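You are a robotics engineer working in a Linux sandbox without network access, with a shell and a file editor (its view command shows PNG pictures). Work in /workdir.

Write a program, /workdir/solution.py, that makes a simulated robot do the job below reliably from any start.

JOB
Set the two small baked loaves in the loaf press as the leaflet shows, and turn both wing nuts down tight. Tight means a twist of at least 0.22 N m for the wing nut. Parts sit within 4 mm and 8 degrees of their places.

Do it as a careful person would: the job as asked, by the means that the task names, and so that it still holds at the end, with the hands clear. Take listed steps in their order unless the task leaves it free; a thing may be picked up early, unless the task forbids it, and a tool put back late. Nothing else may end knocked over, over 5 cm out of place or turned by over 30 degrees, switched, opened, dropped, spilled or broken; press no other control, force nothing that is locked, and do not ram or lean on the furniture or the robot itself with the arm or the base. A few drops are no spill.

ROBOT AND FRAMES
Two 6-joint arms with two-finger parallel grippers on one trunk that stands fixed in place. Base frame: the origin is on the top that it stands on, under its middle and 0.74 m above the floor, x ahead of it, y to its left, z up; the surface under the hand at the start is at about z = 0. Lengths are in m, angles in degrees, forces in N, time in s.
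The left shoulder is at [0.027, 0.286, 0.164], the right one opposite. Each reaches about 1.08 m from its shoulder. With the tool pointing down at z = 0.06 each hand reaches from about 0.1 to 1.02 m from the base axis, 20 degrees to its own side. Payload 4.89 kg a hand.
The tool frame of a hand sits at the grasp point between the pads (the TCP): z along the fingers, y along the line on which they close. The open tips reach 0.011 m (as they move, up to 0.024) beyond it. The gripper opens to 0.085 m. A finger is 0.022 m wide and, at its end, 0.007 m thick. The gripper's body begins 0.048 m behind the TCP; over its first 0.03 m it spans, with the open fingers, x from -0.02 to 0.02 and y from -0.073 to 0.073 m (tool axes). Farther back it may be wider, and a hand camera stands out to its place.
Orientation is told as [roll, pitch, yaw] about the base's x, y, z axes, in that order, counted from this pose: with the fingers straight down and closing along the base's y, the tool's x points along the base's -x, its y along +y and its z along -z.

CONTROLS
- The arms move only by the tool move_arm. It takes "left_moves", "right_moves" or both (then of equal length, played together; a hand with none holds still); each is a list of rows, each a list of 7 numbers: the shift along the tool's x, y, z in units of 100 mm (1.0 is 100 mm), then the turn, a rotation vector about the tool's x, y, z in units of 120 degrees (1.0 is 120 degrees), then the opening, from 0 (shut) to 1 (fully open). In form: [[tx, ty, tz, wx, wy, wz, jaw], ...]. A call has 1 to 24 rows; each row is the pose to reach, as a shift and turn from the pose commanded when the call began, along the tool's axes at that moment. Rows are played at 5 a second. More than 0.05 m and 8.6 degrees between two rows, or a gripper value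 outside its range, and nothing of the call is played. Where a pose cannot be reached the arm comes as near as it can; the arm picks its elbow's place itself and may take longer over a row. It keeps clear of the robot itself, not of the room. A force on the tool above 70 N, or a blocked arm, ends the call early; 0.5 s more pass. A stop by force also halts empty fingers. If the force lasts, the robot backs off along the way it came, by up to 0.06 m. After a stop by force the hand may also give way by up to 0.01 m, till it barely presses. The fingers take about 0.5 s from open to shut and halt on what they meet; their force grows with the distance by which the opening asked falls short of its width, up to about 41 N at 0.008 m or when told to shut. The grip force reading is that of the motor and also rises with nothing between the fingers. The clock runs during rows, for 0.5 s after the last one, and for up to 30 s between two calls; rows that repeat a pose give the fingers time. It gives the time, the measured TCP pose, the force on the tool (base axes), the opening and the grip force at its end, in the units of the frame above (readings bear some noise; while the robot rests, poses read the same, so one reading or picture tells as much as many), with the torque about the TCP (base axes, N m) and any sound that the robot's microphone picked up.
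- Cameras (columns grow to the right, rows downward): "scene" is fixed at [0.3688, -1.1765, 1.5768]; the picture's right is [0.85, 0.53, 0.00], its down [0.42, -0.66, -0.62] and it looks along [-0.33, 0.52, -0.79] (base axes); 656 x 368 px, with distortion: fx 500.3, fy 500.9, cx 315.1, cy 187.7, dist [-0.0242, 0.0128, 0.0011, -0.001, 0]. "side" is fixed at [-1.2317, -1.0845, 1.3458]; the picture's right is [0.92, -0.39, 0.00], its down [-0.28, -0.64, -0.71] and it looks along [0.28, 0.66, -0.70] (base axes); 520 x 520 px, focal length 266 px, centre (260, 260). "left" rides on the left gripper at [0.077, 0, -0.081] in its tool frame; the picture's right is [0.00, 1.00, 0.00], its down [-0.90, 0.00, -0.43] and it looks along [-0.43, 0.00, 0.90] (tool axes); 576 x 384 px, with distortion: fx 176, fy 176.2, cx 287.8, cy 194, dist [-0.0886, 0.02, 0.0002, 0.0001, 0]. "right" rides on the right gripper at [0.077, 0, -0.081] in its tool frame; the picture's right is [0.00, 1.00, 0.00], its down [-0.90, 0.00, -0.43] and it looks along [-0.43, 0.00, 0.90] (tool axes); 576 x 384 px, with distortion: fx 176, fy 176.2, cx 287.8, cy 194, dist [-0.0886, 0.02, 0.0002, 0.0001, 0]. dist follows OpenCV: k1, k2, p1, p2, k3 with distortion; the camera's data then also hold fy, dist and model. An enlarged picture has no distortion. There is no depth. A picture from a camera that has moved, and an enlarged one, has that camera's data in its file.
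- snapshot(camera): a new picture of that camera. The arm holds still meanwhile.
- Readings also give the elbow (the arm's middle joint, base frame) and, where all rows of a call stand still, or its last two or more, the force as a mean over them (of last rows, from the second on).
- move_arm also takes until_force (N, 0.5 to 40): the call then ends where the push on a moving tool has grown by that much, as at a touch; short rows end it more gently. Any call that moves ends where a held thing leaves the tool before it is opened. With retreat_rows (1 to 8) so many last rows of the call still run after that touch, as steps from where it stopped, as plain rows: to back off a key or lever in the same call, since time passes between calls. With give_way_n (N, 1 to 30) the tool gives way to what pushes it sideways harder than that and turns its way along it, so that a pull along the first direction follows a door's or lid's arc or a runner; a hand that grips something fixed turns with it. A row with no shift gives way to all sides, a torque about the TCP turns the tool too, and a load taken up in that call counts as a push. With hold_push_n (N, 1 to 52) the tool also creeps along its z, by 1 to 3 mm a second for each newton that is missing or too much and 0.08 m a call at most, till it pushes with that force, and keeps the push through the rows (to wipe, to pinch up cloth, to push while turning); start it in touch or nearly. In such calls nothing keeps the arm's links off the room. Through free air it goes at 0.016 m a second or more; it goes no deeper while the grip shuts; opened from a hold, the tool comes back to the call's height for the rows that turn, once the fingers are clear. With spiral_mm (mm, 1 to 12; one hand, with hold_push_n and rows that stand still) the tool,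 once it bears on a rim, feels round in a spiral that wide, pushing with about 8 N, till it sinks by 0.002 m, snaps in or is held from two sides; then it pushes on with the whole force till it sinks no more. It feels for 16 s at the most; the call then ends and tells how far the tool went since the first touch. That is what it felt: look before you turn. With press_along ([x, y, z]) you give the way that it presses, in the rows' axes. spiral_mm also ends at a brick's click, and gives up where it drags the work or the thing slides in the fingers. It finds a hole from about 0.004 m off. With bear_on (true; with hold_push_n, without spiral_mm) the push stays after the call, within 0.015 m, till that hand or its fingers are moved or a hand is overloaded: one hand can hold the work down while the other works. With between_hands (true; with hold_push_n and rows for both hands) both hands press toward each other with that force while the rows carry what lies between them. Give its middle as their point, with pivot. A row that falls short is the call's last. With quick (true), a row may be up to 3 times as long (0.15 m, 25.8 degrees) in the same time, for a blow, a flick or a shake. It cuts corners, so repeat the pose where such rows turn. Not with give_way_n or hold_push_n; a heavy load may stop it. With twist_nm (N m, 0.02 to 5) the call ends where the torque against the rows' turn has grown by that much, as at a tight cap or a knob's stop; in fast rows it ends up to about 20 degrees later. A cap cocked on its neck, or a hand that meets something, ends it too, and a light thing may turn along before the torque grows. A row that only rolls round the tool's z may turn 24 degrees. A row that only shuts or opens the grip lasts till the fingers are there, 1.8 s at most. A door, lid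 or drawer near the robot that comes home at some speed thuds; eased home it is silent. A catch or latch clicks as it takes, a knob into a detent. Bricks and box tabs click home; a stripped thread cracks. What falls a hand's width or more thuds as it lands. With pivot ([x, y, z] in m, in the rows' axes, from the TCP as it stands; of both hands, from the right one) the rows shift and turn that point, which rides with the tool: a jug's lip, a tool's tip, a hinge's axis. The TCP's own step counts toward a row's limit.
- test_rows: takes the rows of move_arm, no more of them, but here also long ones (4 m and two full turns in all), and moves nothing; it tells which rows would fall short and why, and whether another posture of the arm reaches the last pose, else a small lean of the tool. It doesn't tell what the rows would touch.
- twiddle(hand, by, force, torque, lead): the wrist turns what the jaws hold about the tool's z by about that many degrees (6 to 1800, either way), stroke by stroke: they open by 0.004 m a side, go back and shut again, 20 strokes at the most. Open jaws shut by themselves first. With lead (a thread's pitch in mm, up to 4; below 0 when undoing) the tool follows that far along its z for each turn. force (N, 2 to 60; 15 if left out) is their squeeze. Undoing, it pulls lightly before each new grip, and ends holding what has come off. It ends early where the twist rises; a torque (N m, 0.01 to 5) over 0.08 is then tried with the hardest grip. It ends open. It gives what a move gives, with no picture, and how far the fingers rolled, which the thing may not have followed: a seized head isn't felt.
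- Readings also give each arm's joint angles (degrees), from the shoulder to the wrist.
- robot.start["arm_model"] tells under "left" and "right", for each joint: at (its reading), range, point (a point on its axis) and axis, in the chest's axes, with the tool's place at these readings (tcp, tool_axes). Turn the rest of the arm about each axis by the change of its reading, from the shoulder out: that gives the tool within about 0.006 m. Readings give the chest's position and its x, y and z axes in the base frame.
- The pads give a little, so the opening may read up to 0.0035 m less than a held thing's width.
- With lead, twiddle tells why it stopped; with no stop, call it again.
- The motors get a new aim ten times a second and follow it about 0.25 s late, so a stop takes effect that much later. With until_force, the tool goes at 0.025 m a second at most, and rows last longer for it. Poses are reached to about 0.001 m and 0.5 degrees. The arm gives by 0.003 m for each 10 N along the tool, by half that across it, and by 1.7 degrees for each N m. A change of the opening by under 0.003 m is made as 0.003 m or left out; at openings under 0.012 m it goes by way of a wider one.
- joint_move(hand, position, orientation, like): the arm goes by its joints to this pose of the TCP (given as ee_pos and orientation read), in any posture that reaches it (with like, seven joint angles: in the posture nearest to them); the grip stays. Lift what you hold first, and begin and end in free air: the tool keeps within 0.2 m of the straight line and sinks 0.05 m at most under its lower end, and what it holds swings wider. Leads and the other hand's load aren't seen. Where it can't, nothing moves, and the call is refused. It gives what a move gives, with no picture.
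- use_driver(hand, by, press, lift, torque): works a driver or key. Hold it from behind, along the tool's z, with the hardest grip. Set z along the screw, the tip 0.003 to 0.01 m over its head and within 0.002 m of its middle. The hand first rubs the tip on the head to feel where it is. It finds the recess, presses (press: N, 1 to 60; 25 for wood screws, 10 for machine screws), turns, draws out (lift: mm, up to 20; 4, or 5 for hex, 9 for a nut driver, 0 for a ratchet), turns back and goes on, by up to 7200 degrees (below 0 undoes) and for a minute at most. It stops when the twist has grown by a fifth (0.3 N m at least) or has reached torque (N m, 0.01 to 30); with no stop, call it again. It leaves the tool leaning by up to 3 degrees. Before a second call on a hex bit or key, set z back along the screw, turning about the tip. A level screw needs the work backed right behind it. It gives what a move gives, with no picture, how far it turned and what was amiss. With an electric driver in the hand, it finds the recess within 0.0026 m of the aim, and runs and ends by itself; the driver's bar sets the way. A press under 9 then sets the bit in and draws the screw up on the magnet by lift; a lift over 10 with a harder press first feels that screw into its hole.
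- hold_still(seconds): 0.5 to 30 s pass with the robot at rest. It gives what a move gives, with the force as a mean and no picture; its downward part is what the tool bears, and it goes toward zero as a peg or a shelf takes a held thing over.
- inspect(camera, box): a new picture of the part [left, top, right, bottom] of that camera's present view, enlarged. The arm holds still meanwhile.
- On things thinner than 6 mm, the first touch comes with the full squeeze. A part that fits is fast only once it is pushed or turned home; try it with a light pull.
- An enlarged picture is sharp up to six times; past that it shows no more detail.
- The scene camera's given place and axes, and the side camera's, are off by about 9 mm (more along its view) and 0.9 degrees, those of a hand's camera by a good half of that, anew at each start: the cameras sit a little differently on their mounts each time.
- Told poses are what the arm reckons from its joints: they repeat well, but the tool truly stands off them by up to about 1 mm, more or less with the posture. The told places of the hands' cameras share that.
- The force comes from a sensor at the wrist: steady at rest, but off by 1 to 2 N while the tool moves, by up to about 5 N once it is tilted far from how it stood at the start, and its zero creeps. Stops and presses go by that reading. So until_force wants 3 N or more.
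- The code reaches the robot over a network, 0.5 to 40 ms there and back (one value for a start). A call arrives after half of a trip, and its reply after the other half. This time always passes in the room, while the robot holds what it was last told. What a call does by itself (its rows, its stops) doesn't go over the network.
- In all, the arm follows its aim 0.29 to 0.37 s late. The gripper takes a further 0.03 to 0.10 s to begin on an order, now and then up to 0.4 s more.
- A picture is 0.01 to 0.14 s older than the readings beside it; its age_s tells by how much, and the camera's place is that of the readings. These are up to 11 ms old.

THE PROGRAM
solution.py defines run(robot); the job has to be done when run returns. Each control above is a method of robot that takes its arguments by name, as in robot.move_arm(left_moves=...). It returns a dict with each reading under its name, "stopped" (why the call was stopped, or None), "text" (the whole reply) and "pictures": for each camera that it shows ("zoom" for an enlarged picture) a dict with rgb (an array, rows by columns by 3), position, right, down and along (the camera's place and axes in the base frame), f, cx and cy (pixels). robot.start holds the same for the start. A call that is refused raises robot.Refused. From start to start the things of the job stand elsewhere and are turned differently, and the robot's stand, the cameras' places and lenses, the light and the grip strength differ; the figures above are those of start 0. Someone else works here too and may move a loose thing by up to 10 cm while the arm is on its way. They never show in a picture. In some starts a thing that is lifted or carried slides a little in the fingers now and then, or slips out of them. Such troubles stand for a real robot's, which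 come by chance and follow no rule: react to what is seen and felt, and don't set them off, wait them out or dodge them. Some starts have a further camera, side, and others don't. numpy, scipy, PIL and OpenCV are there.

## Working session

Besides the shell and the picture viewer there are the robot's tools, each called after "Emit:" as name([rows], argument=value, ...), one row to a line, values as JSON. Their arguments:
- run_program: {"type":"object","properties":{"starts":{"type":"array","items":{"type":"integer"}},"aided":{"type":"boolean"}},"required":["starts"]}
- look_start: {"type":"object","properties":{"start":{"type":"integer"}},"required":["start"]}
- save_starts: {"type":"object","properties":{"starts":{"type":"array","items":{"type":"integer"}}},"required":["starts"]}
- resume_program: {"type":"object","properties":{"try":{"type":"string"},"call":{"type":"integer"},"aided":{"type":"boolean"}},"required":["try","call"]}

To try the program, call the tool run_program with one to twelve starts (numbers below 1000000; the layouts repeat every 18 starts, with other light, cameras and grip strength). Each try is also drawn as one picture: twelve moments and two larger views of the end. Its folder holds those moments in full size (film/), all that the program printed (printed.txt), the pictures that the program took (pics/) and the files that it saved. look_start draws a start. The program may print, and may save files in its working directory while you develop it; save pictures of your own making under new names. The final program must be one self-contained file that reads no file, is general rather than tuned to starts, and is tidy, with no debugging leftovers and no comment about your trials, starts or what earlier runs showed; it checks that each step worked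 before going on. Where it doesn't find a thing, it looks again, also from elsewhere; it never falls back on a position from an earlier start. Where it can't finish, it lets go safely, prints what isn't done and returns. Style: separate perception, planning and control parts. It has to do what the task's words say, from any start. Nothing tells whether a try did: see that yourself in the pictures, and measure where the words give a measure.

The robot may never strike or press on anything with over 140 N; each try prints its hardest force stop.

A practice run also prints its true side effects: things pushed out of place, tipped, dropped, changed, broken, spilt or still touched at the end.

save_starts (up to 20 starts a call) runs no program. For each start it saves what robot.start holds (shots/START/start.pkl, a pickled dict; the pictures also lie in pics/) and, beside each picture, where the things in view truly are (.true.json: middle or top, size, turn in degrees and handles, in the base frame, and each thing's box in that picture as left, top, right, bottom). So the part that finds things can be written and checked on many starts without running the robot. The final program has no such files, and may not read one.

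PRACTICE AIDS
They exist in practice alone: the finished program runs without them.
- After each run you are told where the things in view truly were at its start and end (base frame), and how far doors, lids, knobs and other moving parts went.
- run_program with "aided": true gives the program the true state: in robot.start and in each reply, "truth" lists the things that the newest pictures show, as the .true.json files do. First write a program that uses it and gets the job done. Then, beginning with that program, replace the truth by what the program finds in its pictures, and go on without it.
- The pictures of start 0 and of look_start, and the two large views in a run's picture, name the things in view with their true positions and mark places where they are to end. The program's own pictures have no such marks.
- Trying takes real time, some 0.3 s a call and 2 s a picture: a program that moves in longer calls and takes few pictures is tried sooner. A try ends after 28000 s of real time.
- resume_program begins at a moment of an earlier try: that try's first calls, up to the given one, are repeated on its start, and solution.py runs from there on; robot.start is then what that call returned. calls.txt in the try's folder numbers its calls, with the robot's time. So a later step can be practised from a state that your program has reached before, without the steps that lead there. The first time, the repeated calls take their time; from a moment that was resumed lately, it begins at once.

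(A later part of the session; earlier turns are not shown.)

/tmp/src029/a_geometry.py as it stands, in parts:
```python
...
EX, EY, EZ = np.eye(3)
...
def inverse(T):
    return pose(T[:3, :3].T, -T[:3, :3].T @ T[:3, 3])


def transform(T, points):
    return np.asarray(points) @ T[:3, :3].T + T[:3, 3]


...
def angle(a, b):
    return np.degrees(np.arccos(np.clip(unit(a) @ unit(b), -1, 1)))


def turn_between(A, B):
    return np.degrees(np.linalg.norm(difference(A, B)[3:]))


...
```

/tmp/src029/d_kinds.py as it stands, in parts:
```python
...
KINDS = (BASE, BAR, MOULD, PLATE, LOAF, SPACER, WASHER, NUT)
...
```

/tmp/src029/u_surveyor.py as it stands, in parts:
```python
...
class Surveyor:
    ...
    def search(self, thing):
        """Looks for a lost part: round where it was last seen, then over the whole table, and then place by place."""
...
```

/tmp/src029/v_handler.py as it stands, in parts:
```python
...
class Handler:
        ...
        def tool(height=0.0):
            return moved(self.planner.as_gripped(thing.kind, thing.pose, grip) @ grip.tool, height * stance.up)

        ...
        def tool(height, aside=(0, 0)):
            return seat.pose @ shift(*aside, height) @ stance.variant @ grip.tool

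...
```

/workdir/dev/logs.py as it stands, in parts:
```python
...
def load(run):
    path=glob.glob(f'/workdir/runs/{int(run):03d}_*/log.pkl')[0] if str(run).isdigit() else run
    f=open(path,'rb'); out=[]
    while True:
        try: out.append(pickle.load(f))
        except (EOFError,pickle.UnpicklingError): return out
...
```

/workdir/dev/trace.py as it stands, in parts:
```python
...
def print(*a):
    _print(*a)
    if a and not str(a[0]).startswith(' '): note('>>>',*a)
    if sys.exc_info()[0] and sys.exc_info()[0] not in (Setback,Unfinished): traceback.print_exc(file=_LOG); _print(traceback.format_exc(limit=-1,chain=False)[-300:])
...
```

```bash
cd /workdir; cat dev/sb.py; grep -n -B42 -A30 "does not go" runs/029_start76/notes.txt | cut -c1-170
```

```text
"""sb.py RUN [before] [after]: the notes round each setback"""
import sys,re
L=[l.rstrip()[:170] for l in open(f'/workdir/runs/{sys.argv[1]}/notes.txt') if 'cannot play' not in l]
b=int(sys.argv[2]) if len(sys.argv)>2 else 3; a=int(sys.argv[3]) if len(sys.argv)>3 else 0; most=int(sys.argv[4]) if len(sys.argv)>4 else 6
idx=[i for i,l in enumerate(L) if 'Setback' in l][:most]; show=set()
for i in idx:
    show|=set(range(max(0,i-b),min(len(L),i+a+1))); p=[j for j in range(i) if 'PICK' in L[j]]; show|=set(p[-1:])
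for i in sorted(show): print(L[i])
105-  394 #314   fit measure_host mould 0.52 seen0.45 d [-0.   0.   0.1 -0.  -0.  -0.2] err[ 0.2 -0.6  0.8] yaw-0.5 tilt0.6/0
106-  396 #317   fit _measure_hold plate 0.74 seen0.65 d [ 0.2 -0.1  0.7  0.9 -0.5  0.2] err[ 0.4 -0.6  0.6] yaw-0.2 tilt1.8/1
107-  396 #317   in hand d [ 0.  -0.2 -0.7  0.3 -1.  -0.2]
108-  396 #317   fit measure_host mould 0.60 seen0.53 d [-0.4  0.  -0.  -0.   0.  -0. ] err[-0.3 -0.6  0.8] yaw-0.6 tilt0.6/0
109-  400 #319   feel False left [ 0.2 -0.1 -0.3] dF [-1.1 -0.8  0.5]
110-  404 #323   fit finds_seated plate 0.68 seen0.83 d [ 0.1  0.2 -0.6 -0.2  0.2 -0.1] err[ 0.6  0.6 -0.1] yaw0.3 tilt0.4/0
111-  404 #323   likeness 0.94
112-  404 #324 PICK plate right [ 401.1 -350.8   26.1] cost 0.0+0.1+0.2 tilt 14/1 
113-  413 #329   fit refit plate 0.70 seen0.94 d [-0.6 -0.2 -0.3  0.2  0.1  0.1] err[ 0.6 -0.  -0.2] yaw-0.2 tilt14.5/14
114-  418 #331   feel False left [ 0.   0.3 -0. ] dF [-0.4  0.2 -0.5]
115-  419 #333   fit refit plate 0.09 seen0.78 d [ 2.2  0.2 -0.1 -1.3  0.   1.6] err[44.8 53.5 10.8] yaw0.4 tilt13.2/0
116-  419 #333 >>> Setback: a plate is not where it was.
117-  422 #336 SEARCH plate [ 400.6 -351.    25.8]
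118-  435 #353   fit misses wing nut 0.65 seen1.00 d [ 0.1 -0.1 -0.1 -0.   0.   0.1] err[ 0.1 -0.3 -0.8] yaw0.6 tilt0.0/0
119-  435 #353   EXAMINE [ 358.3 -404.2   14. ] err[ 0.3 -0.2 -1. ] yaw-0.1 tilt0.1/0
120-  457 #377   found [ 357.9 -403.8   14.8] err[-0.1  0.2 -0.2] yaw-0.1 tilt0.0/0
121-  457 #378 PICK plate right [ 357.9 -403.8   14.8] cost 0.0+0.0+0.2 tilt 0/1 
122-  469 #383   fit refit plate 0.67 seen0.98 d [ 0.2  0.  -0.1 -0.  -0.   0. ] err[ 0.   0.2 -0.3] yaw-0.0 tilt0.0/0
123-  473 #385   feel False left [0.3 0.  0.2] dF [-0.3  0.4  0.7]
124-  474 #387   fit refit plate 0.61 seen0.78 d [ 0.1  0.1 -0.1  0.  -0.  -0.1] err[ 0.1  0.2 -0.4] yaw-0.1 tilt0.0/0
125-  474 #387   fit refit plate 0.65 seen0.88 d [-0.1 -0.1 -0.1  0.  -0.   0. ] err[ 0.   0.1 -0.5] yaw-0.1 tilt0.0/0
126-  479 #392   held gap 16.1 N 18.4 F [ 0.2  0.3 -0.1]
127-  488 #400   fit measure_base base 0.74 seen0.26 d [-0.  -0.2  0.1  0.1 -0.1 -0. ] err[ 0.1 -0.3  1. ] yaw0.4 tilt0.3/0
128-  488 #401   fit _measure_hold plate 0.85 seen0.65 d [-0.1  0.   0.3  0.1 -0.2  0.2] err[-0.1 -0.  -0. ] yaw0.3 tilt0.8/1
129-  488 #401   in hand d [-0.   0.1 -0.3  0.2 -0.1 -0.2]
130-  488 #401   fit measure_host mould 0.49 seen0.45 d [-0.3  0.1  0.  -0.  -0.   0.4] err[-0.3 -0.4  1.4] yaw0.6 tilt0.8/0
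131-  490 #404   fit _measure_hold plate 0.70 seen0.65 d [-0.  -0.1  0.2  0.1  0.   0.3] err[-0.4 -0.1 -0. ] yaw0.5 tilt0.8/1
132-  490 #404   in hand d [ 4.7  0.  -5.1 -0.6  0.9 -0. ]
133-  490 #404   fit measure_host mould 0.56 seen0.38 d [-0.1 -0.4  0.  -0.  -0.  -0.3] err[-0.4 -0.8  1.4] yaw0.4 tilt0.8/0
134-  493 #406   feel True left [ 0.2 -0.1  7.4] dF [-0.3  0.5  1.6]
135-  496 #408   feel True left [0.  0.3 7.3] dF [0.  0.2 0.1]
136-  498 #410   feel True left [0.7 0.2 7.4] dF [ 1.1 -0.2  1.6]
137-  501 #412   feel True left [ 0.8 -0.2  7.3] dF [0.5 0.4 0.8]
138-  503 #414   feel True left [0.8 0.  7.6] dF [-1.  0.  0.]
139-  506 #416   feel True left [ 0.6 -0.4  7.3] dF [-0.3  0.5  1.4]
140-  508 #418   feel True left [ 0.8 -0.2  7.2] dF [-0.1  0.3 -0.2]
141-  510 #420   feel True left [ 1.4 -0.7  6.9] dF [0.2 0.7 1.4]
142-  513 #422   feel True left [ 0.6 -0.8  7.8] dF [0.2 0.7 0.2]
143-  515 #424   feel True left [ 0.2 -0.1  7.4] dF [0.2 0.1 0.7]
144-  518 #426   feel True left [ 1.6 -0.5  7.5] dF [-0.4 -0.3  0.9]
145-  520 #428   feel True left [ 1.7 -0.4  7.3] dF [-0.5  0.5  1.1]
146-  523 #430   feel True left [ 1.4 -0.8  7. ] dF [ 0.6 -0.3  0.7]
147:  523 #430 >>> Setback: a plate does not go into its place.
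148-  525 #432 UNLOAD
149-  527 #440   fit measure_base base 0.75 seen0.26 d [ 0.  -0.5  0.   0.1 -0.   0. ] err[ 0.1 -0.9  1. ] yaw0.4 tilt0.3/0
150-  527 #441   fit _measure_hold plate 0.75 seen0.65 d [ 1.   5.6 -3.3  6.9 -1.4 -0.1] err[-0.6 -1.1  2.1] yaw0.2 tilt7.5/8
151-  527 #441   in hand d [-6.4  0.2  4.6 -0.  -7.1  0.2]
152-  527 #441   fit measure_host mould 0.47 seen0.45 d [ 0.2  1.1  0.1 -0.1 -0.   0.1] err[-0.2 -0.2  1.6] yaw0.5 tilt0.8/0
153-  530 #444   fit _measure_hold plate 0.75 seen0.65 d [ 0.2 -0.2  0.2 -0.2 -0.4  0.4] err[-0.1  0.   0.2] yaw0.1 tilt1.2/1
154-  530 #444   in hand d [ 0.2 -0.3 -0.1  0.5  0.1 -0.3]
155-  530 #444   fit measure_host mould 0.62 seen0.55 d [ 0.  -0.2 -0.1  0.  -0.  -0. ] err[-0.2 -0.4  1.5] yaw0.5 tilt0.9/0
156-  534 #446   feel False left [0.2 0.2 0.1] dF [0.  0.1 0.2]
157-  537 #450   fit finds_seated plate 0.64 seen0.88 d [ 0.2  0.2 -0.3 -0.4  0.4 -0.1] err[-0.2 -0.4 -0.2] yaw0.3 tilt0.4/0
158-  537 #450   likeness 0.91
159-  545 #454 PICK spacer left [250.8 310.5  27.3] cost 0.0+0.2+0.3 tilt 15/15 
160-  550 #458   fit refit spacer 0.90 seen1.00 d [-0.3 -0.4  0.   0.  -0.   0. ] err[0.5 0.  0.3] yaw0.0 tilt0.1/0
161-  555 #460   feel False left [ 0.3 -0.3  0.2] dF [0.9 0.5 0.2]
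162-  556 #462   fit refit spacer 0.92 seen1.00 d [0.3 0.  0.  0.  0.  0. ] err[0.8 0.1 0.3] yaw0.0 tilt0.1/0
163-  556 #462   fit refit spacer 0.89 seen1.00 d [-0.2 -0.   0.1  0.  -0.   0. ] err[0.6 0.  0.4] yaw0.0 tilt0.1/0
164-  562 #467   held gap 32.0 N 23.2 F [-1.3  0.8 -0.9]
165-  568 #474   fit measure_base base 0.65 seen0.44 d [ 0.   0.5  0.1 -0.1  0.2 -0.1] err[ 0.4 -0.2  1.1] yaw0.3 tilt0.1/0
166-  568 #475   fit _measure_hold spacer 0.88 seen0.84 d [-0.1 -0.3  0.2 -0.   0.1  0. ] err[0.5 0.4 0.7] yaw0.0 tilt0.3/0
167-  568 #475   in hand d [ 0.2 -0.2 -0.2  0.   0.1  0. ]
168-  568 #475   fit measure_host plate 0.74 seen0.31 d [-0.7 -0.1 -0.  -0.  -0.   0.5] err[-0.6  0.2 -0.2] yaw0.7 tilt0.2/0
169-  571 #478   fit _measure_hold spacer 0.88 seen0.84 d [-0.  -0.   0.1 -0.1 -0.  -0. ] err[ 0.6 -0.2  0.4] yaw0.0 tilt0.3/0
170-  571 #478   in hand d [ 0.1 -0.  -0.1  0.1  0.   0. ]
171-  571 #478   fit measure_host plate 0.87 seen0.25 d [ 0.1 -0.2 -0.  -0.  -0.   0.1] err[-0.4  0.1 -0.3] yaw0.8 tilt0.2/0
172-  575 #480   feel False left [-0.1 -0.2 -0.3] dF [ 0.4 -0.9 -0.2]
173-  579 #484   fit finds_seated spacer 0.89 seen1.00 d [ 0.2 -0.6  0.1  0.2  0.   0. ] err[ 0.8 -0.5  0.1] yaw0.0 tilt0.2/0
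174-  579 #484   likeness 0.82
175-  579 #485 PICK spacer left [193.  304.5  21.1] cost 0.3+0.7+0.8 tilt 33/30 
176-  586 #489   fit refit spacer 0.30 seen1.00 d [-0.1 -0.   0.   1.9 -1.  -3.8] err[ 0.8 -0.6  1.2] yaw0.0 tilt61.8/29
177-  586 #489 >>> Setback: a spacer is not where it was.
```

View /workdir/runs/029_start87/film.png

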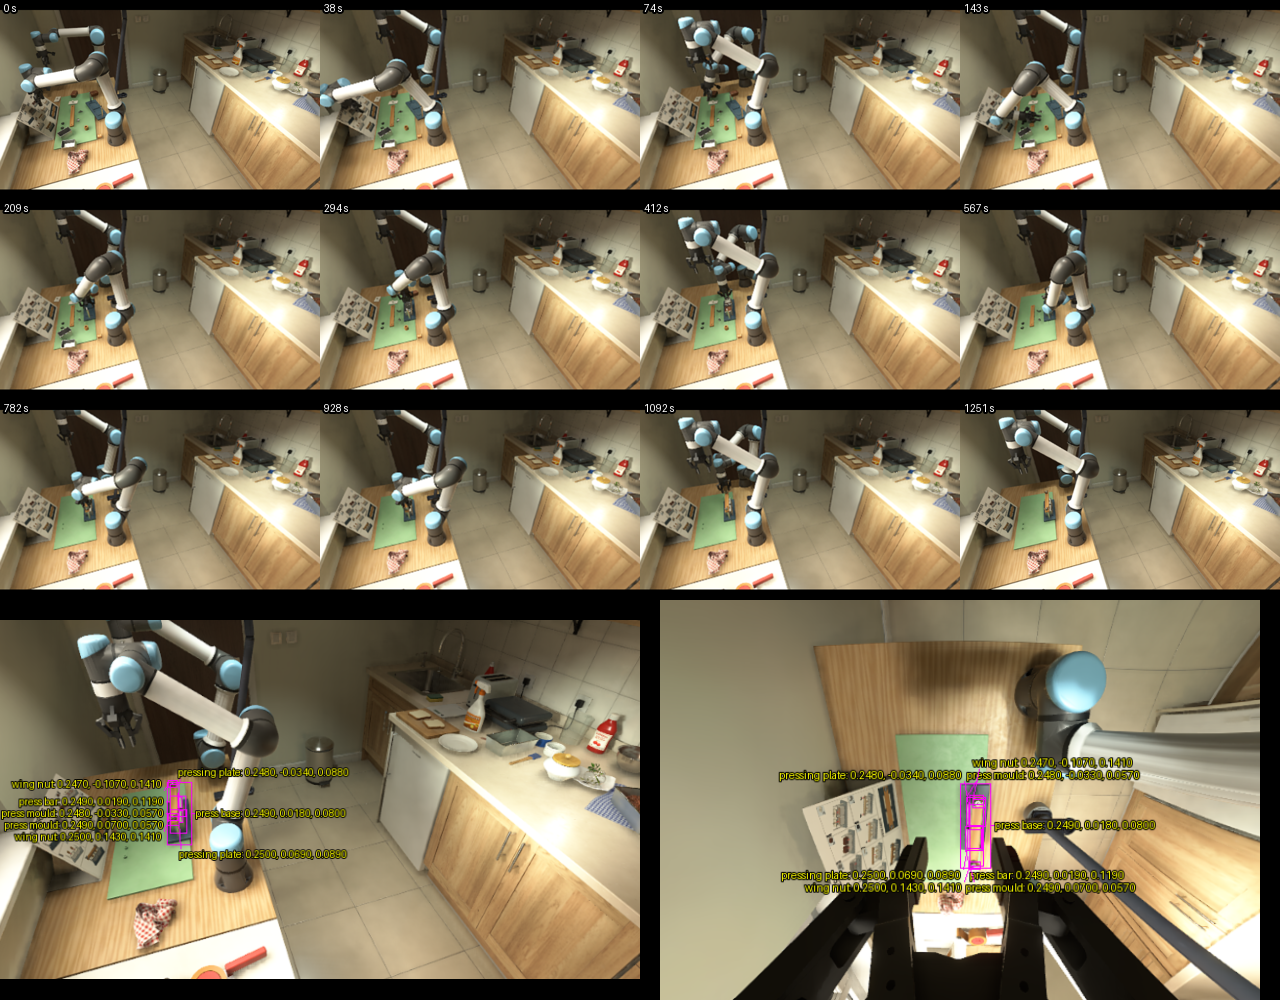

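```bash
cd /workdir && cat dev/logs.py | head -20; cat > /tmp/h1.py <<'E'
import sys,glob,pickle,os
exec(open('/workdir/dev/sv.py').read())
sys.path.insert(0,'/workdir/dev')
from logs import load
np.set_printoptions(precision=1,suppress=True,linewidth=200)
KN={k.name:k for k in KINDS}
NAMES={'base':'base','bar':'bar','mould':'mould','plate':'plate','loaf':'baked loaf','spacer':'spacer','washer':'washer','wing nut':'nut'}
def fits(p):
    out=[]; f=open(p,'rb')
    while True:
        try: out.append(pickle.load(f))
        except Exception: return out
tot=0
for run in sorted(glob.glob('/workdir/runs/0[12]*')):
    if not os.path.exists(run+'/fits.pkl') or int(os.path.basename(run)[:3])<17: continue
    F=[f for f in fits(run+'/fits.pkl') if f['who']=='_measure_hold']
    if not F: continue
    L=None; i=0
    while i<len(F):
        j=i+1
        while j<len(F) and F[j]['reach']>.003: j+=1
        g=F[i:j]; i=j; best=g[0]; tot+=1
        for f in g[1:]:
            if f['score']>best['score']+.06: best=f
        K=KN[g[0]['kind']]; tool=g[0]['tool']
        d=(inverse(tool)@best['pose'])[:3,3]-(inverse(tool)@g[0]['guess'])[:3,3]
        if L is None: L=load(run+'/log.pkl')
        tr=[t for t in L[g[0]['n']]['reply'].get('truth') or [] if NAMES[K.name] in t['name'] and 'leaflet' not in t['name']]
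        def err(T):
            m=transform(T,K.middle); 
            if not tr: return np.full(3,np.nan)
            c=min(tr,key=lambda t:np.linalg.norm(m-t['centre'])); return tool[:3,:3].T@(m-c['centre'])*1e3
        if np.linalg.norm(d)>.002 or np.linalg.norm(err(best['pose']))>2.2:
            print(os.path.basename(run),g[0]['n'],K.name,f"tilt{angle(tool[:3,2],-EZ):.0f} {g[0]['score']:.2f}->{best['score']:.2f} d",d*1e3,f"{turn_between(best['pose'],g[0]['guess']):.0f}deg",'err guess',err(g[0]['guess']),'plain',err(g[0]['pose']),'best',err(best['pose']))
print(tot)
E
python3 /tmp/h1.py 2>&1 | cut -c1-200 | tail -70
```

```text
import pickle,cv2,numpy as np,glob
def load(run):
    path=glob.glob(f'/workdir/runs/{int(run):03d}_*/log.pkl')[0] if str(run).isdigit() else run
    f=open(path,'rb'); out=[]
    while True:
        try: out.append(pickle.load(f))
        except (EOFError,pickle.UnpicklingError): return out
def pic(e,cam='zoom'):
    p=dict(e['reply']['pictures'][cam]); p['rgb']=cv2.imdecode(np.frombuffer(p['png'],np.uint8),1); return p
def sheet(ims,out,cols=3,size=(576,384),labels=None):
    from PIL import Image
    w,h=size; M=np.zeros((h*((len(ims)+cols-1)//cols),w*cols,3),np.uint8)
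    for k,i in enumerate(ims):
        s=min(w/i.shape[1],h/i.shape[0]); i=cv2.resize(i,(int(i.shape[1]*s),int(i.shape[0]*s)),interpolation=cv2.INTER_AREA if s<1 else cv2.INTER_CUBIC)
        if labels: cv2.putText(i,str(labels[k]),(3,13),0,0.45,(255,255,0),1,cv2.LINE_AA)
        M[(k//cols)*h:(k//cols)*h+i.shape[0],(k%cols)*w:(k%cols)*w+i.shape[1]]=i
    Image.fromarray(M).save(out)
017_start57 558 wing nut tilt64 0.77->0.77 d [-1.1 -0.5 -0.6] 1deg err guess [-1.3 -0.6  0.7] plain [-2.4 -1.1  0.2] best [-2.4 -1.1  0.2]
017_start62 180 mould tilt1 0.60->0.60 d [0.1 0.1 3.3] 1deg err guess [ 0.6  0.6 -4.5] plain [ 1.2  0.5 -1.3] best [ 1.2  0.5 -1.3]
017_start63 401 spacer tilt15 0.32->0.93 d [ 2.9 -0.7  7.5] 4deg err guess [-3.7  0.2 -6.8] plain [-4.7  0.8 -6.7] best [ 0.1 -0.5  0.4]
017_start64 209 mould tilt15 0.38->0.67 d [-4.9 -0.3 19.9] 1deg err guess [  3.7  -0.2 -18.7] plain [  2.4  -0.4 -18.4] best [-1.7 -0.7  1.1]
017_start64 439 spacer tilt15 0.89->0.89 d [-2.  -0.3  0.5] 1deg err guess [ 1.6 -0.5 -1. ] plain [-0.5 -0.9 -0.5] best [-0.5 -0.9 -0.5]
017_start66 199 mould tilt0 0.63->0.63 d [ 1.9 -0.4 -0.4] 0deg err guess [-1.8  1.  -0.1] plain [ 0.   0.6 -0.5] best [ 0.   0.6 -0.5]
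017_start67 134 mould tilt0 0.62->0.62 d [ 0.3 -0.1 -0.2] 0deg err guess [ 1.3 -1.4 -0.2] plain [ 1.5 -1.6 -0.4] best [ 1.5 -1.6 -0.4]
017_start67 345 plate tilt1 0.80->0.80 d [-2.1  0.1 -0.3] 7deg err guess [-0.5 -0.3  0.1] plain [-0.8 -0.2 -0.1] best [-0.8 -0.2 -0.1]
027_start54 200 loaf tilt30 0.73->0.73 d [-0.9  0.2  0.7] 3deg err guess [-0.8  0.6  1.8] plain [-2.5  1.   2.1] best [-2.5  1.   2.1]
027_start54 204 loaf tilt28 0.77->0.77 d [ 0.1 -0.3  0.5] 2deg err guess [-2.3  0.9  2.2] plain [-2.6  0.1  2.5] best [-2.6  0.1  2.5]
027_start56 210 loaf tilt0 0.44->0.56 d [-6.6  0.5 15.5] 1deg err guess [-0.7 -0.2 -0.1] plain [-0.4 -0.5 -0.9] best [-7.1  0.2 15.5]
027_start56 214 loaf tilt1 0.56->0.56 d [-0.1  0.1  0.1] 1deg err guess [-7.3  0.4 16.1] plain [-7.3  0.4 16.3] best [-7.3  0.4 16.3]
027_start56 248 loaf tilt35 0.64->0.82 d [ 3.  -0.3  4.3] 12deg err guess [-1.1  0.4  0.6] plain [ 1.7  0.4 -0.6] best [-1.8 -0.3  2.8]
027_start57 205 loaf tilt30 0.67->0.76 d [3.  0.3 5. ] 18deg err guess [-1.2 -0.   0.6] plain [-2.6 -1.1  1.7] best [-4.   1.   3.4]
027_start57 209 loaf tilt13 0.67->0.74 d [-4.1 -0.1 -1.3] 12deg err guess [-3.4  0.9  2.9] plain [-5.3  1.2  4.1] best [-3.6  0.5  2.8]
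027_start58 195 loaf tilt30 0.64->0.77 d [2.9 0.5 6.8] 22deg err guess [-2.1  0.4  1.1] plain [-0.6  2.5  0.3] best [-6.2  0.6  5.5]
027_start58 199 loaf tilt9 0.68->0.75 d [-4.4  1.   2.1] 5deg err guess [-6.4  0.6  5.9] plain [-7.8  0.8  6.9] best [-9.3  1.8  8.3]
027_start58 231 loaf tilt36 0.49->0.81 d [-6.8 -0.   6.2] 1deg err guess [ 6.8 -0.4 -4.2] plain [ 1.8 -0.7 -1.5] best [-0.2 -0.3  1.8]
027_start59 223 loaf tilt30 0.69->0.80 d [ 1.3 -0.1  4.8] 11deg err guess [-1.8 -0.7  1.2] plain [-0.6 -0.5  0.8] best [-3.8 -0.7  4.4]
027_start59 254 loaf tilt36 0.63->0.77 d [ 2.4 -0.1  3.3] 7deg err guess [-0.5 -0.6 -0.7] plain [-0.6 -0.5 -0.1] best [-0.1 -1.1  1.3]
027_start62 100 base tilt0 0.66->0.66 d [ 0. -0.  0.] 0deg err guess [ 0.5 -1.2 -2.1] plain [ 0.5 -1.2 -2.1] best [ 0.5 -1.2 -2.1]
027_start62 275 loaf tilt30 0.62->0.84 d [ 2.5 -0.5  7.3] 23deg err guess [ 1.2 -0.2 -0.1] plain [ 2.1  1.4 -0.6] best [-3.8 -0.6  4.7]
027_start62 279 loaf tilt8 0.72->0.78 d [-4.2 -0.2 -1.5] 13deg err guess [-3.7 -0.   4.5] plain [-5.9 -0.   6. ] best [-3.5 -0.3  4.1]
027_start62 327 loaf tilt30 0.61->0.75 d [0.9 0.  4.6] 13deg err guess [-1.1 -0.5  0.4] plain [-0.1 -0.3 -0.6] best [-4.2  0.3  3.3]
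027_start62 331 loaf tilt17 0.80->0.80 d [-1.9 -0.1 -0. ] 4deg err guess [-4.   0.6  3.2] plain [-4.7  0.1  3.5] best [-4.7  0.1  3.5]
027_start63 244 mould tilt0 0.60->0.60 d [ 1.5 -0.5  2.5] 0deg err guess [-0.1  0.4 -3.6] plain [ 1.3 -0.2 -1.2] best [ 1.3 -0.2 -1.2]
027_start66 284 loaf tilt30 0.64->0.75 d [2.  0.4 3.7] 11deg err guess [-1.4  0.3  0.9] plain [-0.2 -0.   0.7] best [-2.8  0.7  3. ]
027_start66 288 loaf tilt19 0.74->0.74 d [-1.4  0.2 -0.2] 3deg err guess [-2.8 -0.1  3.3] plain [-3.3 -0.1  3.5] best [-3.3 -0.1  3.5]
027_start66 319 loaf tilt30 0.58->0.78 d [2.2 0.1 4.1] 15deg err guess [-0.6  0.1  1.7] plain [-0.1  1.8  1. ] best [-3.3  0.7  3.8]
027_start66 323 loaf tilt15 0.80->0.80 d [-3.3  0.  -0.1] 7deg err guess [-3.8  0.9  3.5] plain [-4.9  0.6  4.1] best [-4.9  0.6  4.1]
027_start68 176 loaf tilt30 0.61->0.75 d [1.5 0.3 4.3] 12deg err guess [-0.5  0.5  0.2] plain [ 0.7  0.8 -0.4] best [-2.9  0.7  2.8]
027_start68 180 loaf tilt18 0.75->0.75 d [-2.2 -0.1 -0.3] 5deg err guess [-2.5 -0.3  2.5] plain [-3.2 -0.4  2.8] best [-3.2 -0.4  2.8]
027_start68 211 loaf tilt30 0.67->0.76 d [2.7 0.6 2.1] 10deg err guess [-1.1 -0.1  1.4] plain [-0.4 -0.   1. ] best [-1.5  1.3  2. ]
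027_start68 215 loaf tilt21 0.76->0.76 d [-1.  -0.1  0. ] 2deg err guess [-1.9  0.9  1.7] plain [-2.3  0.5  1.9] best [-2.3  0.5  1.9]
027_start70 244 loaf tilt30 0.68->0.80 d [-3.6 -0.1  1.5] 4deg err guess [ 1.   0.6 -0.5] plain [-0.2 -0.2  0.7] best [-1.6  0.4  1.7]
027_start71 176 loaf tilt31 0.57->0.71 d [ 3.4 -0.   6.2] 21deg err guess [-1.   0.4  1.5] plain [0.7 2.6 1. ] best [-4.5  0.8  5.3]
027_start71 180 loaf tilt9 0.68->0.75 d [-4.   0.8  2.8] 0deg err guess [-4.6  0.4  5.4] plain [-6.1  0.5  6.3] best [-8.6  1.3  8.2]
027_start71 212 loaf tilt31 0.60->0.79 d [1.  0.1 7.9] 19deg err guess [-0.1  0.1  0.8] plain [ 2.  -0.4  0.1] best [-5.3  0.3  6.3]
027_start71 216 loaf tilt11 0.68->0.77 d [-2.1 -0.2 -2.2] 10deg err guess [-5.4 -0.2  5.4] plain [-6.2 -0.1  5.7] best [-4.2 -0.2  4.1]
029_start76 403 plate tilt1 0.70->0.77 d [ 4.7  0.  -5.1] 1deg err guess [0.  0.4 0.2] plain [0.2 0.4 0. ] best [ 4.5  0.3 -4.9]
029_start76 440 plate tilt2 0.75->0.84 d [-6.4  0.2  4.6] 7deg err guess [ 4.9  0.2 -5.6] plain [ 1.1  0.3 -2.1] best [ 0.4  0.4 -0.9]
029_start87 225 mould tilt0 0.62->0.62 d [1.1 0.3 3.3] 1deg err guess [-0.7  0.4 -4.8] plain [-0.   0.3 -1.6] best [-0.   0.3 -1.6]
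514
```

```bash
cd /workdir && python3 dev/sb.py 029_start87 22 8 | cut -c1-150; for s in 77 79 89; do echo == $s; python3 dev/sb.py 029_start$s 3 5| cut -c1-150; done
```

```text
  497 #406 PICK spacer left [186.2 364.9  15. ] cost 0.3+1.3+1.5 tilt 45/45
  510 #414   fit refit spacer 0.90 seen1.00 d [-0.   0.1 -0.  -0.  -0.2 -0.1] err[ 1.4  0.1 -0.2] yaw0.0 tilt89.7/90
  516 #419   held gap 29.6 N 39.5 F [-1.2  0.2  0.1]
  524 #427   fit measure_base base 0.52 seen0.21 d [ 1.1 -0.7  0.1 -0.  -0.1 -0.2] err[ 1.8 -2.   0.4] yaw-0.6 tilt0.2/0
  524 #428   fit _measure_hold spacer 0.89 seen0.69 d [ 0.1 -0.3 -0.1  0.1  0.   0. ] err[ 0.8 -0.6 -0.1] yaw0.0 tilt0.5/177
  524 #428   in hand d [-0.1 -0.   0.3 -0.   0.1  0. ]
  524 #428   fit measure_host plate 0.75 seen0.68 d [ 0.8 -2.2  0.2 -0.   0.   0.2] err[ 2.5 -3.5 -1.7] yaw-0.4 tilt0.4/0
  527 #431   fit _measure_hold spacer 0.91 seen0.69 d [ 0.1 -0.2  0.1 -0.2  0.  -0. ] err[ 0.3 -1.6  0.7] yaw0.0 tilt0.5/177
  527 #431   in hand d [-0.2  0.   0.1  0.1 -0.1 -0.1]
  527 #431   fit measure_host plate 0.70 seen0.53 d [ 0.4 -1.   0.3  0.   0.  -0. ] err[ 2.9 -4.5 -1.4] yaw-0.5 tilt0.4/0
  530 #433   feel True left [ 0.1 -0.1 18.3] dF [ 0.2 -0.2  2.3]
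  533 #435   feel True left [ 0.2 -0.  19.7] dF [-0.4  0.1  2. ]
  535 #437   feel True left [-0.4 -0.  19.6] dF [-0.1  0.3  0.1]
  538 #439   feel True left [ 0.   0.1 19.6] dF [0.1 0.4 1.4]
  540 #441   feel True left [-0.   0.3 19.7] dF [ 0.2 -0.1  1.1]
  543 #443   feel True left [ 0.1  0.3 20.2] dF [-0.4  0.2  0.5]
  545 #445   feel True left [ 0.4  0.3 19.9] dF [0.6 0.4 1.3]
  548 #447   feel True left [-0.1  0.4 18.8] dF [0.4 1.  1.7]
  550 #449   feel True left [ 0.2 -0.5 19.2] dF [-0.5 -0.3  1.6]
  553 #451   feel True left [ 0.4 -0.2 18.9] dF [-0.1 -0.2  1.8]
  555 #453   feel True left [-0.  -0.5 19.7] dF [ 0.  -0.2  1.2]
  558 #455   feel True left [ 0.3 -0.2 19.6] dF [ 0.3 -0.3  1.1]
  560 #457   feel True left [-0.1 -0.3 19.8] dF [-0.1 -0.2  0.6]
  560 #457 >>> Setback: a spacer does not go into its place.
  563 #459 UNLOAD
  565 #467   fit measure_base base 0.55 seen0.21 d [-0.1 -0.3  0.1 -0.1 -0.2  0.2] err[ 1.5 -2.2  0.5] yaw-0.4 tilt0.4/0
  565 #468   fit _measure_hold spacer 0.90 seen0.69 d [-0.  -0.1 -0.1  0.1 -0.2  0. ] err[ 0.4 -1.3 -0.1] yaw0.0 tilt0.6/177
  565 #468   in hand d [ 0.  -0.1  0.1 -0.1 -0.   0.1]
  565 #468   fit measure_host plate 0.74 seen0.68 d [-1.3  0.9  0.1 -0.   0.1  0.1] err[ 1.5 -2.8 -1.2] yaw-0.1 tilt0.5/0
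  568 #471   fit _measure_hold spacer 0.91 seen0.69 d [ 0.  -0.   0.1 -0.2  0.1 -0. ] err[ 0.6 -0.9  0.6] yaw0.0 tilt0.5/177
  568 #471   in hand d [-0.1  0.  -0.   0.1 -0.1 -0.1]
  568 #471   fit measure_host plate 0.76 seen0.60 d [ 0.2 -0.4  0.2 -0.   0.  -0. ] err[ 1.7 -3.2 -1. ] yaw-0.1 tilt0.5/0
== 77
  487 #413 PICK spacer left [261.1 402.5  27.7] cost 0.0+1.5+1.4 tilt 45/45
  499 #421   fit refit spacer 0.85 seen1.00 d [-0.1 -3.  -0.1 -0.1 -0.   0.5] err[ 0.4 -3.1  0.6] yaw0.0 tilt89.8/90
  499 #421   fit refit spacer 0.89 seen1.00 d [-0.   3.6 -0.2  0.5  0.  -0.2] err[0.3 0.5 0.3] yaw0.0 tilt89.4/90
  505 #426   held gap 29.7 N 31.3 F [-0.3  0.1 -1. ]
  508 #429 >>> Setback: a spacer is not between the fingers.
  511 #432 SEARCH spacer [264.6 354.5 185.2]
  522 #448   EXAMINE [275.3 373.3  27. ] err[ 0.3  1.3 -0. ] yaw0.0 tilt0.0/0
  542 #472   found [275.2 372.6  27.1] err[0.2 0.6 0.1] yaw0.0 tilt0.0/0
  542 #473 PICK spacer left [275.2 372.6  27.1] cost 0.0+0.1+0.3 tilt 15/15
  550 #477   fit refit spacer 0.89 seen1.00 d [ 0.3 -0.1  0.   0.   0.   0. ] err[0.5 0.5 0.1] yaw0.0 tilt0.0/0
== 79
  117 #86 PICK mould left [406.1 327.2  38.6] cost 0.0+0.0+0.1 tilt 0/0
  130 #95   fit refit mould 0.66 seen1.00 d [ 0.2  0.3 -0.  -0.  -0.   0. ] err[ 0.   0.6 -0.5] yaw0.3 tilt0.3/0
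  130 #95   fit refit mould 0.65 seen1.00 d [-0.1 -0.2  0.  -0.1 -0.  -0. ] err[-0.1  0.5 -0.5] yaw0.2 tilt0.4/0
  136 #100   held gap 58.1 N 43.5 F [-0.2 -0.6 -1.1]
  141 #103 >>> Setback: a mould is not between the fingers.
  143 #105 SEARCH mould [362.  202.5 200.2]
  153 #121   fit misses mould 0.62 seen0.93 d [-0.2 -0.  -0.1 -0.1 -0.1  0.2] err[-0.   0.2 -0.6] yaw-0.1 tilt0.1/0
  153 #121   fit misses washer 0.56 seen1.00 d [ 0.2 -0.7  0.   0.  -0.   0. ] err[ 0.1 -0.4 -0.3] yaw0.0 tilt0.0/0
  153 #121   fit misses washer 0.59 seen1.00 d [ 0.1 -0.4 -0.  -0.  -0.  -0. ] err[ 0.  -0.3 -0.3] yaw0.0 tilt0.1/0
  153 #121   EXAMINE [375.  227.9  38.7] err[ 0.  -0.1 -0.3] yaw-0.3 tilt0.4/0
  394 #347 PICK spacer left [92.9 92.  19.8] cost 0.3+0.2+0.3 tilt 14/15
  405 #355   fit refit spacer 0.85 seen1.00 d [-0.  -0.1  0.3 -0.2 -0.  -0.1] err[-0.5 -0.1  0.4] yaw0.0 tilt26.0/26
  405 #355   fit refit spacer 0.87 seen1.00 d [0.1 0.1 0.3 0.1 0.1 0. ] err[-0.3  0.1  0.7] yaw0.0 tilt25.9/26
  411 #360   held gap 29.6 N 40.5 F [ 0.5 -0.2  0.2]
  413 #363 >>> Setback: a spacer is not between the fingers.
  416 #366 SEARCH spacer [ 93.1  91.9 113.8]
  429 #383   fit misses base 0.67 seen0.47 d [ 0.1 -0.4  0.  -0.1 -0.1 -0.1] err[ 0.1 -0.4  1. ] yaw-0.0 tilt0.2/0
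  429 #383   EXAMINE [68.4 75.7 15.8] err[ 0.4 -0.3  0.8] yaw0.0 tilt89.8/90
  447 #407   found [68.4 76.1 15.3] err[0.4 0.1 0.3] yaw0.0 tilt89.3/90
  447 #408 PICK spacer left [152.  334.1  27.1] cost 0.0+1.3+1.4 tilt 45/45
  521 #462   feel True left [-0.1  0.3  1.3] dF [ 0.1 -0.2  0.2]
  525 #466 PICK spacer left [150.5 255.3  27.7] cost 0.0+1.5+1.5 tilt 45/45
  531 #470   fit refit spacer 0.90 seen1.00 d [-4.6  2.6 -0.  -0.   0.  -0.1] err[-0.1 -1.1  0.7] yaw0.0 tilt89.9/90
  531 #470 >>> Setback: a spacer lies otherwise than was planned for.
  534 #474 PICK spacer left [145.9 257.9  27.7] cost 0.0+0.6+2.5 tilt 30/60
  538 #478   fit refit spacer 0.92 seen1.00 d [-0.   0.3 -0.   0.1 -0.1  0.1] err[-0.1 -0.8  0.7] yaw0.0 tilt90.0/90
  542 #480   feel False left [ 0.3  0.1 -0.2] dF [-0.3 -0.4  0.6]
  543 #482   fit refit spacer 0.87 seen1.00 d [-0.5 -0.6 -0.  -0.1  0.1 -0.2] err[-0.6 -1.3  0.7] yaw0.0 tilt89.8/90
  543 #482   fit refit spacer 0.89 seen1.00 d [ 0.7  0.6 -0.2  0.2 -0.2  0.1] err[ 0.  -0.7  0.5] yaw0.0 tilt89.9/90
== 89
  205 #173 PICK loaf right [ 299.4 -286.1   31.3] cost 0.0+0.6+1.0 tilt 30/30
  215 #181   fit refit loaf 0.69 seen1.00 d [-0.2  0.4  0.1 -0.1  0.2  0.3] err[-0.5  0.5 -0.7] yaw0.5 tilt0.2/0
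  215 #181   fit refit loaf 0.69 seen1.00 d [ 0.  -0.2 -0.  -0.1  0.2 -0.2] err[-0.4  0.3 -0.7] yaw0.3 tilt0.4/0
  217 #184   likeness 0.33
  217 #184 >>> Setback: a loaf is not between the fingers.
  220 #187 SEARCH loaf [ 298.2 -284.5   31.3]
  230 #203   fit misses plate 0.53 seen1.00 d [-0.4  0.4 -0.5 -0.   0.1  0. ] err[ 0.5 -0.3 -0.5] yaw0.5 tilt0.4/0
  230 #203   fit misses loaf 0.63 seen1.00 d [ 0.   0.1 -0.4 -0.1 -0.1  0.4] err[ 1.3 -0.2 -1.5] yaw-0.2 tilt0.2/0
  230 #203   EXAMINE [ 299.4 -284.8   30.6] err[ 0.4 -0.8 -1.4] yaw-0.0 tilt0.1/0
  249 #227   found [ 299.2 -284.4   31. ] err[ 0.2 -0.4 -1. ] yaw-0.0 tilt0.0/0
```

```bash
cd /workdir && grep -n "def ring" -A6 src/c_shapes.py; grep -n "def belief" -A12 src/*.py | cut -d- -f3- ; cat > dev/rel.py <<'E'
"""rel.py RUNGLOB: relative errors (host minus held) at the last look before each insertion, and how many feels it took"""
import sys,re,glob,collections,numpy as np
np.set_printoptions(precision=1,suppress=True)
D=collections.defaultdict(list)
def err(l):
    m=re.search(r'err\[([^\]]*)\]',l); return np.array(m[1].split(),float) if m else np.full(3,np.nan)
for p in sorted(sum((glob.glob(f'/workdir/runs/{g}*/notes.txt') for g in sys.argv[1:]),[])):
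    L=open(p).read().split('\n'); hold=host=None; tilt=''
    for i,l in enumerate(L):
        if 'PICK' in l: hold=host=None; tilt=re.search(r'tilt \d+/(\d+)',l)[1]; kind=re.search(r'PICK (\w+)',l)[1]
        if 'fit _measure_hold' in l: hold=err(l)
        if 'fit measure_host' in l: host=err(l)
        if ' feel ' in l and hold is not None and host is not None:
            n=0
            while ' feel ' in L[i+n] or 'likeness' in L[i+n]: n+=1
            n=sum(' feel ' in x for x in L[i:i+n])
            D[kind].append((np.hypot(*(host-hold)[:2]),(host-hold)[2],n,tilt,p.split('/')[-2],l.split()[1])); hold=None
for k,v in D.items():
    a=np.array([x[:3] for x in v]); print(k,len(v),'lateral med/90/max',np.nanpercentile(a[:,0],[50,90,100]),'z',np.nanpercentile(a[:,1],[5,50,95]),'retries',[(x[2],x[3],x[4][-2:],x[5],round(x[0],1),round(x[1],1)) for x in v if x[2]>1 or x[0]>1.6])
E
python3 dev/rel.py 017 029 | sed 's/np.float64//g'; grep -h "finds_seated plate" runs/029*/notes.txt runs/017*/notes.txt | cut -c1-140
```

```text
20:def ring(diameter, z, x=0.0, sides=32):
21-    """Points of a level circle given in millimetres."""
22-    a = np.arange(sides) * 2 * np.pi / sides
23-    return MM * np.c_[x + diameter / 2 * np.cos(a), diameter / 2 * np.sin(a), np.full(sides, z)]
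24-
25-
26-def drum(diameter, bottom, top, x=0.0):
src/b_edges.py:260:def belief(shift_spread, turn_spread, axes=None):
    """Weights that hold a fit near its guess; the spreads count along the given axes."""
    axes = np.eye(3) if axes is None else axes[:3, :3]
    weights = np.zeros((6, 6))
    weights[:3, :3] = axes @ np.diag(np.ones(3) / np.square(shift_spread)) @ axes.T
    weights[3:, 3:] = axes @ np.diag(np.ones(3) / np.radians(turn_spread) ** 2) @ axes.T
    return weights


def fit_shape(shape, guess, views, reach=4 * MM, hold=None, finest=0.35 * MM):
    """Refines a pose, coarse to fine, until the shape's edges lie on the pictures' edges."""
    hold = belief(0.02, 20) if hold is None else hold
    T, width = guess, reach / 2
mould 38 lateral med/90/max [1.2 2.1 2.9] z [-0.   0.7  1.7] retries [(8, '0', '54', '#263', (2.4), (0.9)), (13, '0', '55', '#194', (2.9), (1.8)), (2, '0', '55', '#234', (1.4), (1.3)), (8, '0', '56', '#113', (1.3), (0.4)), (10, '0', '56', '#160', (2.3), (0.7)), (5, '0', '57', '#138', (1.8), (0.2)), (2, '0', '60', '#134', (1.3), (0.9)), (13, '0', '62', '#146', (0.6), (1.3)), (2, '0', '62', '#186', (1.2), (0.5)), (11, '0', '63', '#145', (2.9), (1.8)), (7, '0', '64', '#146', (0.7), (-0.6)), (6, '15', '64', '#215', (1.1), (1.6)), (2, '0', '66', '#205', (1.3), (0.1)), (5, '0', '67', '#137', (1.7), (-0.1)), (2, '0', '68', '#113', (0.9), (0.7)), (2, '0', '76', '#172', (1.1), (1.3)), (4, '0', '76', '#207', (1.0), (0.3)), (12, '0', '77', '#170', (2.0), (0.7)), (5, '0', '87', '#191', (1.8), (0.3)), (5, '0', '88', '#138', (1.7), (1.0)), (2, '0', '88', '#233', (1.8), (0.0)), (2, '0', '89', '#111', (1.7), (0.4)), (11, '0', '89', '#145', (1.8), (0.0))]
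plate 32 lateral med/90/max [0.8 1.3 1.7] z [-0.7  0.1  1.2] retries [(5, '0', '60', '#296', (1.3), (0.5)), (11, '0', '64', '#357', (0.9), (0.2)), (2, '0', '65', '#273', (1.1), (0.2)), (13, '0', '67', '#311', (1.7), (0.1)), (8, '0', '67', '#351', (1.3), (0.9)), (13, '1', '76', '#406', (0.7), (1.4)), (11, '1', '77', '#328', (1.2), (-0.3))]
spacer 31 lateral med/90/max [0.8 1.7 3.9] z [-1.9 -1.  -0.6] retries [(1, '45', '67', '#431', (2.6), (-1.0)), (13, '45', '87', '#433', (3.9), (-2.1)), (2, '45', '87', '#473', (2.5), (-1.6)), (1, '30', '88', '#438', (1.7), (-1.4))]
bar 15 lateral med/90/max [0.5 0.8 0.8] z [0.4 1.2 1.6] retries []
washer 30 lateral med/90/max [0.5 1.  1.1] z [-0.2  0.8  1.7] retries [(6, '0', '56', '#498', (0.4), (1.0)), (6, '0', '65', '#468', (1.0), (1.7))]
wing 30 lateral med/90/max [0.6 1.3 1.4] z [-0.2  0.8  1.2] retries [(3, '0', '63', '#625', (0.5), (0.2))]
  404 #323   fit finds_seated plate 0.68 seen0.83 d [ 0.1  0.2 -0.6 -0.2  0.2 -0.1] err[ 0.6  0.6 -0.1] yaw0.3 tilt0.4/0
  537 #450   fit finds_seated plate 0.64 seen0.88 d [ 0.2  0.2 -0.3 -0.4  0.4 -0.1] err[-0.2 -0.4 -0.2] yaw0.3 tilt0.4/0
  354 #301   fit finds_seated plate 0.74 seen0.91 d [-0.   0.6 -0.   0.3 -0.4  0.2] err[-0.8  0.8 -1. ] yaw0.1 tilt0.3/0
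  414 #352   fit finds_seated plate 0.63 seen0.95 d [-0.3  1.5  0.  -0.3 -0.2  1.5] err[-0.   0.6 -0.4] yaw0.6 tilt0.4/0
  355 #312   fit finds_seated plate 0.68 seen0.82 d [ 0.2  0.3 -0.4 -0.2  0.1  0.1] err[-0.2 -0.  -0.6] yaw0.1 tilt0.3/0
  387 #343   fit finds_seated plate 0.72 seen0.83 d [-0.  -0.2 -0.4 -0.3  0.  -0.2] err[-0.1  0.3 -0.8] yaw-0.4 tilt0.3/0
  420 #340   fit finds_seated plate 0.75 seen0.84 d [-0.2  0.2 -0.3 -0.3 -0.1  0.1] err[-0.4  0.8 -1.9] yaw-0.3 tilt0.4/0
  455 #371   fit finds_seated plate 0.73 seen0.85 d [-0.3  0.7 -0.3 -0.1  0.4  0.6] err[-0.8  0.7 -1.8] yaw-0.1 tilt0.1/0
  392 #344   fit finds_seated plate 0.77 seen0.83 d [ 0.8  0.2 -0.3 -0.1  0.4 -0.1] err[ 0.8  0.5 -0.5] yaw0.5 tilt0.2/0
  427 #375   fit finds_seated plate 0.68 seen0.91 d [-0.   0.8 -0.8 -0.6  0.1 -0.2] err[-0.   0.3 -0.2] yaw-0.2 tilt0.4/0
  356 #329   fit finds_seated plate 0.79 seen0.84 d [ 0.   0.1 -0.4 -0.5  0.   0.3] err[ 0.   0.  -1.5] yaw0.5 tilt0.2/0
  391 #360   fit finds_seated plate 0.76 seen0.93 d [ 0.8  0.7 -0.6 -0.6  0.2  0. ] err[ 0.1  0.2 -1.4] yaw0.4 tilt0.1/0
  435 #379   fit finds_seated plate 0.77 seen0.93 d [-0.2  0.9 -0.6  0.3  0.1  0.1] err[ 0.7  0.3 -0.9] yaw-0.4 tilt0.3/0
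  472 #411   fit finds_seated plate 0.74 seen0.93 d [-0.1  1.5  0.1  0.7  0.2 -0.1] err[ 1.   0.7 -0.9] yaw-0.1 tilt0.4/0
  394 #340   fit finds_seated plate 0.73 seen0.82 d [-0.3  0.  -0.6  0.2 -0.1  0.4] err[-0.5  0.4 -1. ] yaw0.0 tilt0.4/0
  425 #371   fit finds_seated plate 0.70 seen0.92 d [ 0.3  0.3  0.1 -0.1  0.  -0.1] err[-0.7  0.4 -0.9] yaw0.1 tilt0.3/0
  345 #282   fit finds_seated plate 0.69 seen0.91 d [ 0.5  0.5 -0.1  0.2  0.4 -0. ] err[ 0.3  0.2 -0.6] yaw-0.0 tilt0.2/0
  404 #341   fit finds_seated plate 0.70 seen0.83 d [-0.1  0.4 -0.3  0.1 -0.   0.1] err[ 0.2  1.  -1.2] yaw0.2 tilt0.3/0
  329 #280   fit finds_seated plate 0.71 seen0.83 d [ 0.   0.  -0.5 -0.3  0.1  0.2] err[-0.3  0.2 -1.4] yaw-0.1 tilt0.4/0
  363 #311   fit finds_seated plate 0.68 seen0.91 d [-0.   0.6 -0.3 -0.2  0.1 -0.1] err[-0.5  0.6 -1.5] yaw-0.4 tilt0.4/0
  302 #269   fit finds_seated plate 0.76 seen0.91 d [ 0.3  0.7 -0.5 -0.   0.2  0. ] err[-0.4  0.6 -0.8] yaw0.7 tilt0.1/0
  347 #308   fit finds_seated plate 0.71 seen0.91 d [ 0.5  1.  -0.4 -0.1  0.1 -0.4] err[-0.9  1.5 -1.3] yaw0.3 tilt0.1/0
  322 #267   fit finds_seated plate 0.62 seen0.86 d [ 0.1  0.4 -0.6  0.1  0.6 -0.2] err[-0.6  1.3 -1.3] yaw0.0 tilt0.5/0
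  437 #375   fit finds_seated plate 0.63 seen0.90 d [ 0.4  0.5 -0.4  0.1  0.4 -0.2] err[-1.1  1.  -1. ] yaw0.3 tilt0.5/0
  390 #330   fit finds_seated plate 0.67 seen0.91 d [0.7 0.6 0.7 1.  0.  0.1] err[ 0.7  0.4 -1.4] yaw0.0 tilt0.2/0
  449 #381   fit finds_seated plate 0.60 seen0.91 d [ 1.   1.3 -0.1 -0.2  0.4  1.1] err[ 0.5  0.1 -0.7] yaw0.2 tilt0.5/0
  326 #279   fit finds_seated plate 0.64 seen0.91 d [ 0.4 -1.1 -0.6 -0.4 -0.4 -0.1] err[ 0.1 -1.  -1.2] yaw-0.0 tilt0.6/0
  370 #314   fit finds_seated plate 0.70 seen0.84 d [ 0.5  0.6 -0.2 -0.2 -0.   0.3] err[ 0.1  0.7 -1. ] yaw-0.2 tilt0.3/0
  338 #284   fit finds_seated plate 0.66 seen0.91 d [ 0.3  0.4 -0.5  0.   0.3  0. ] err[ 0.1  0.9 -1.3] yaw-0.1 tilt0.2/0
  428 #369   fit finds_seated plate 0.63 seen0.88 d [ 0.1  0.6  0.  -0.3  0.4 -0.4] err[-0.5  1.4 -1.2] yaw0.3 tilt0.2/0
```

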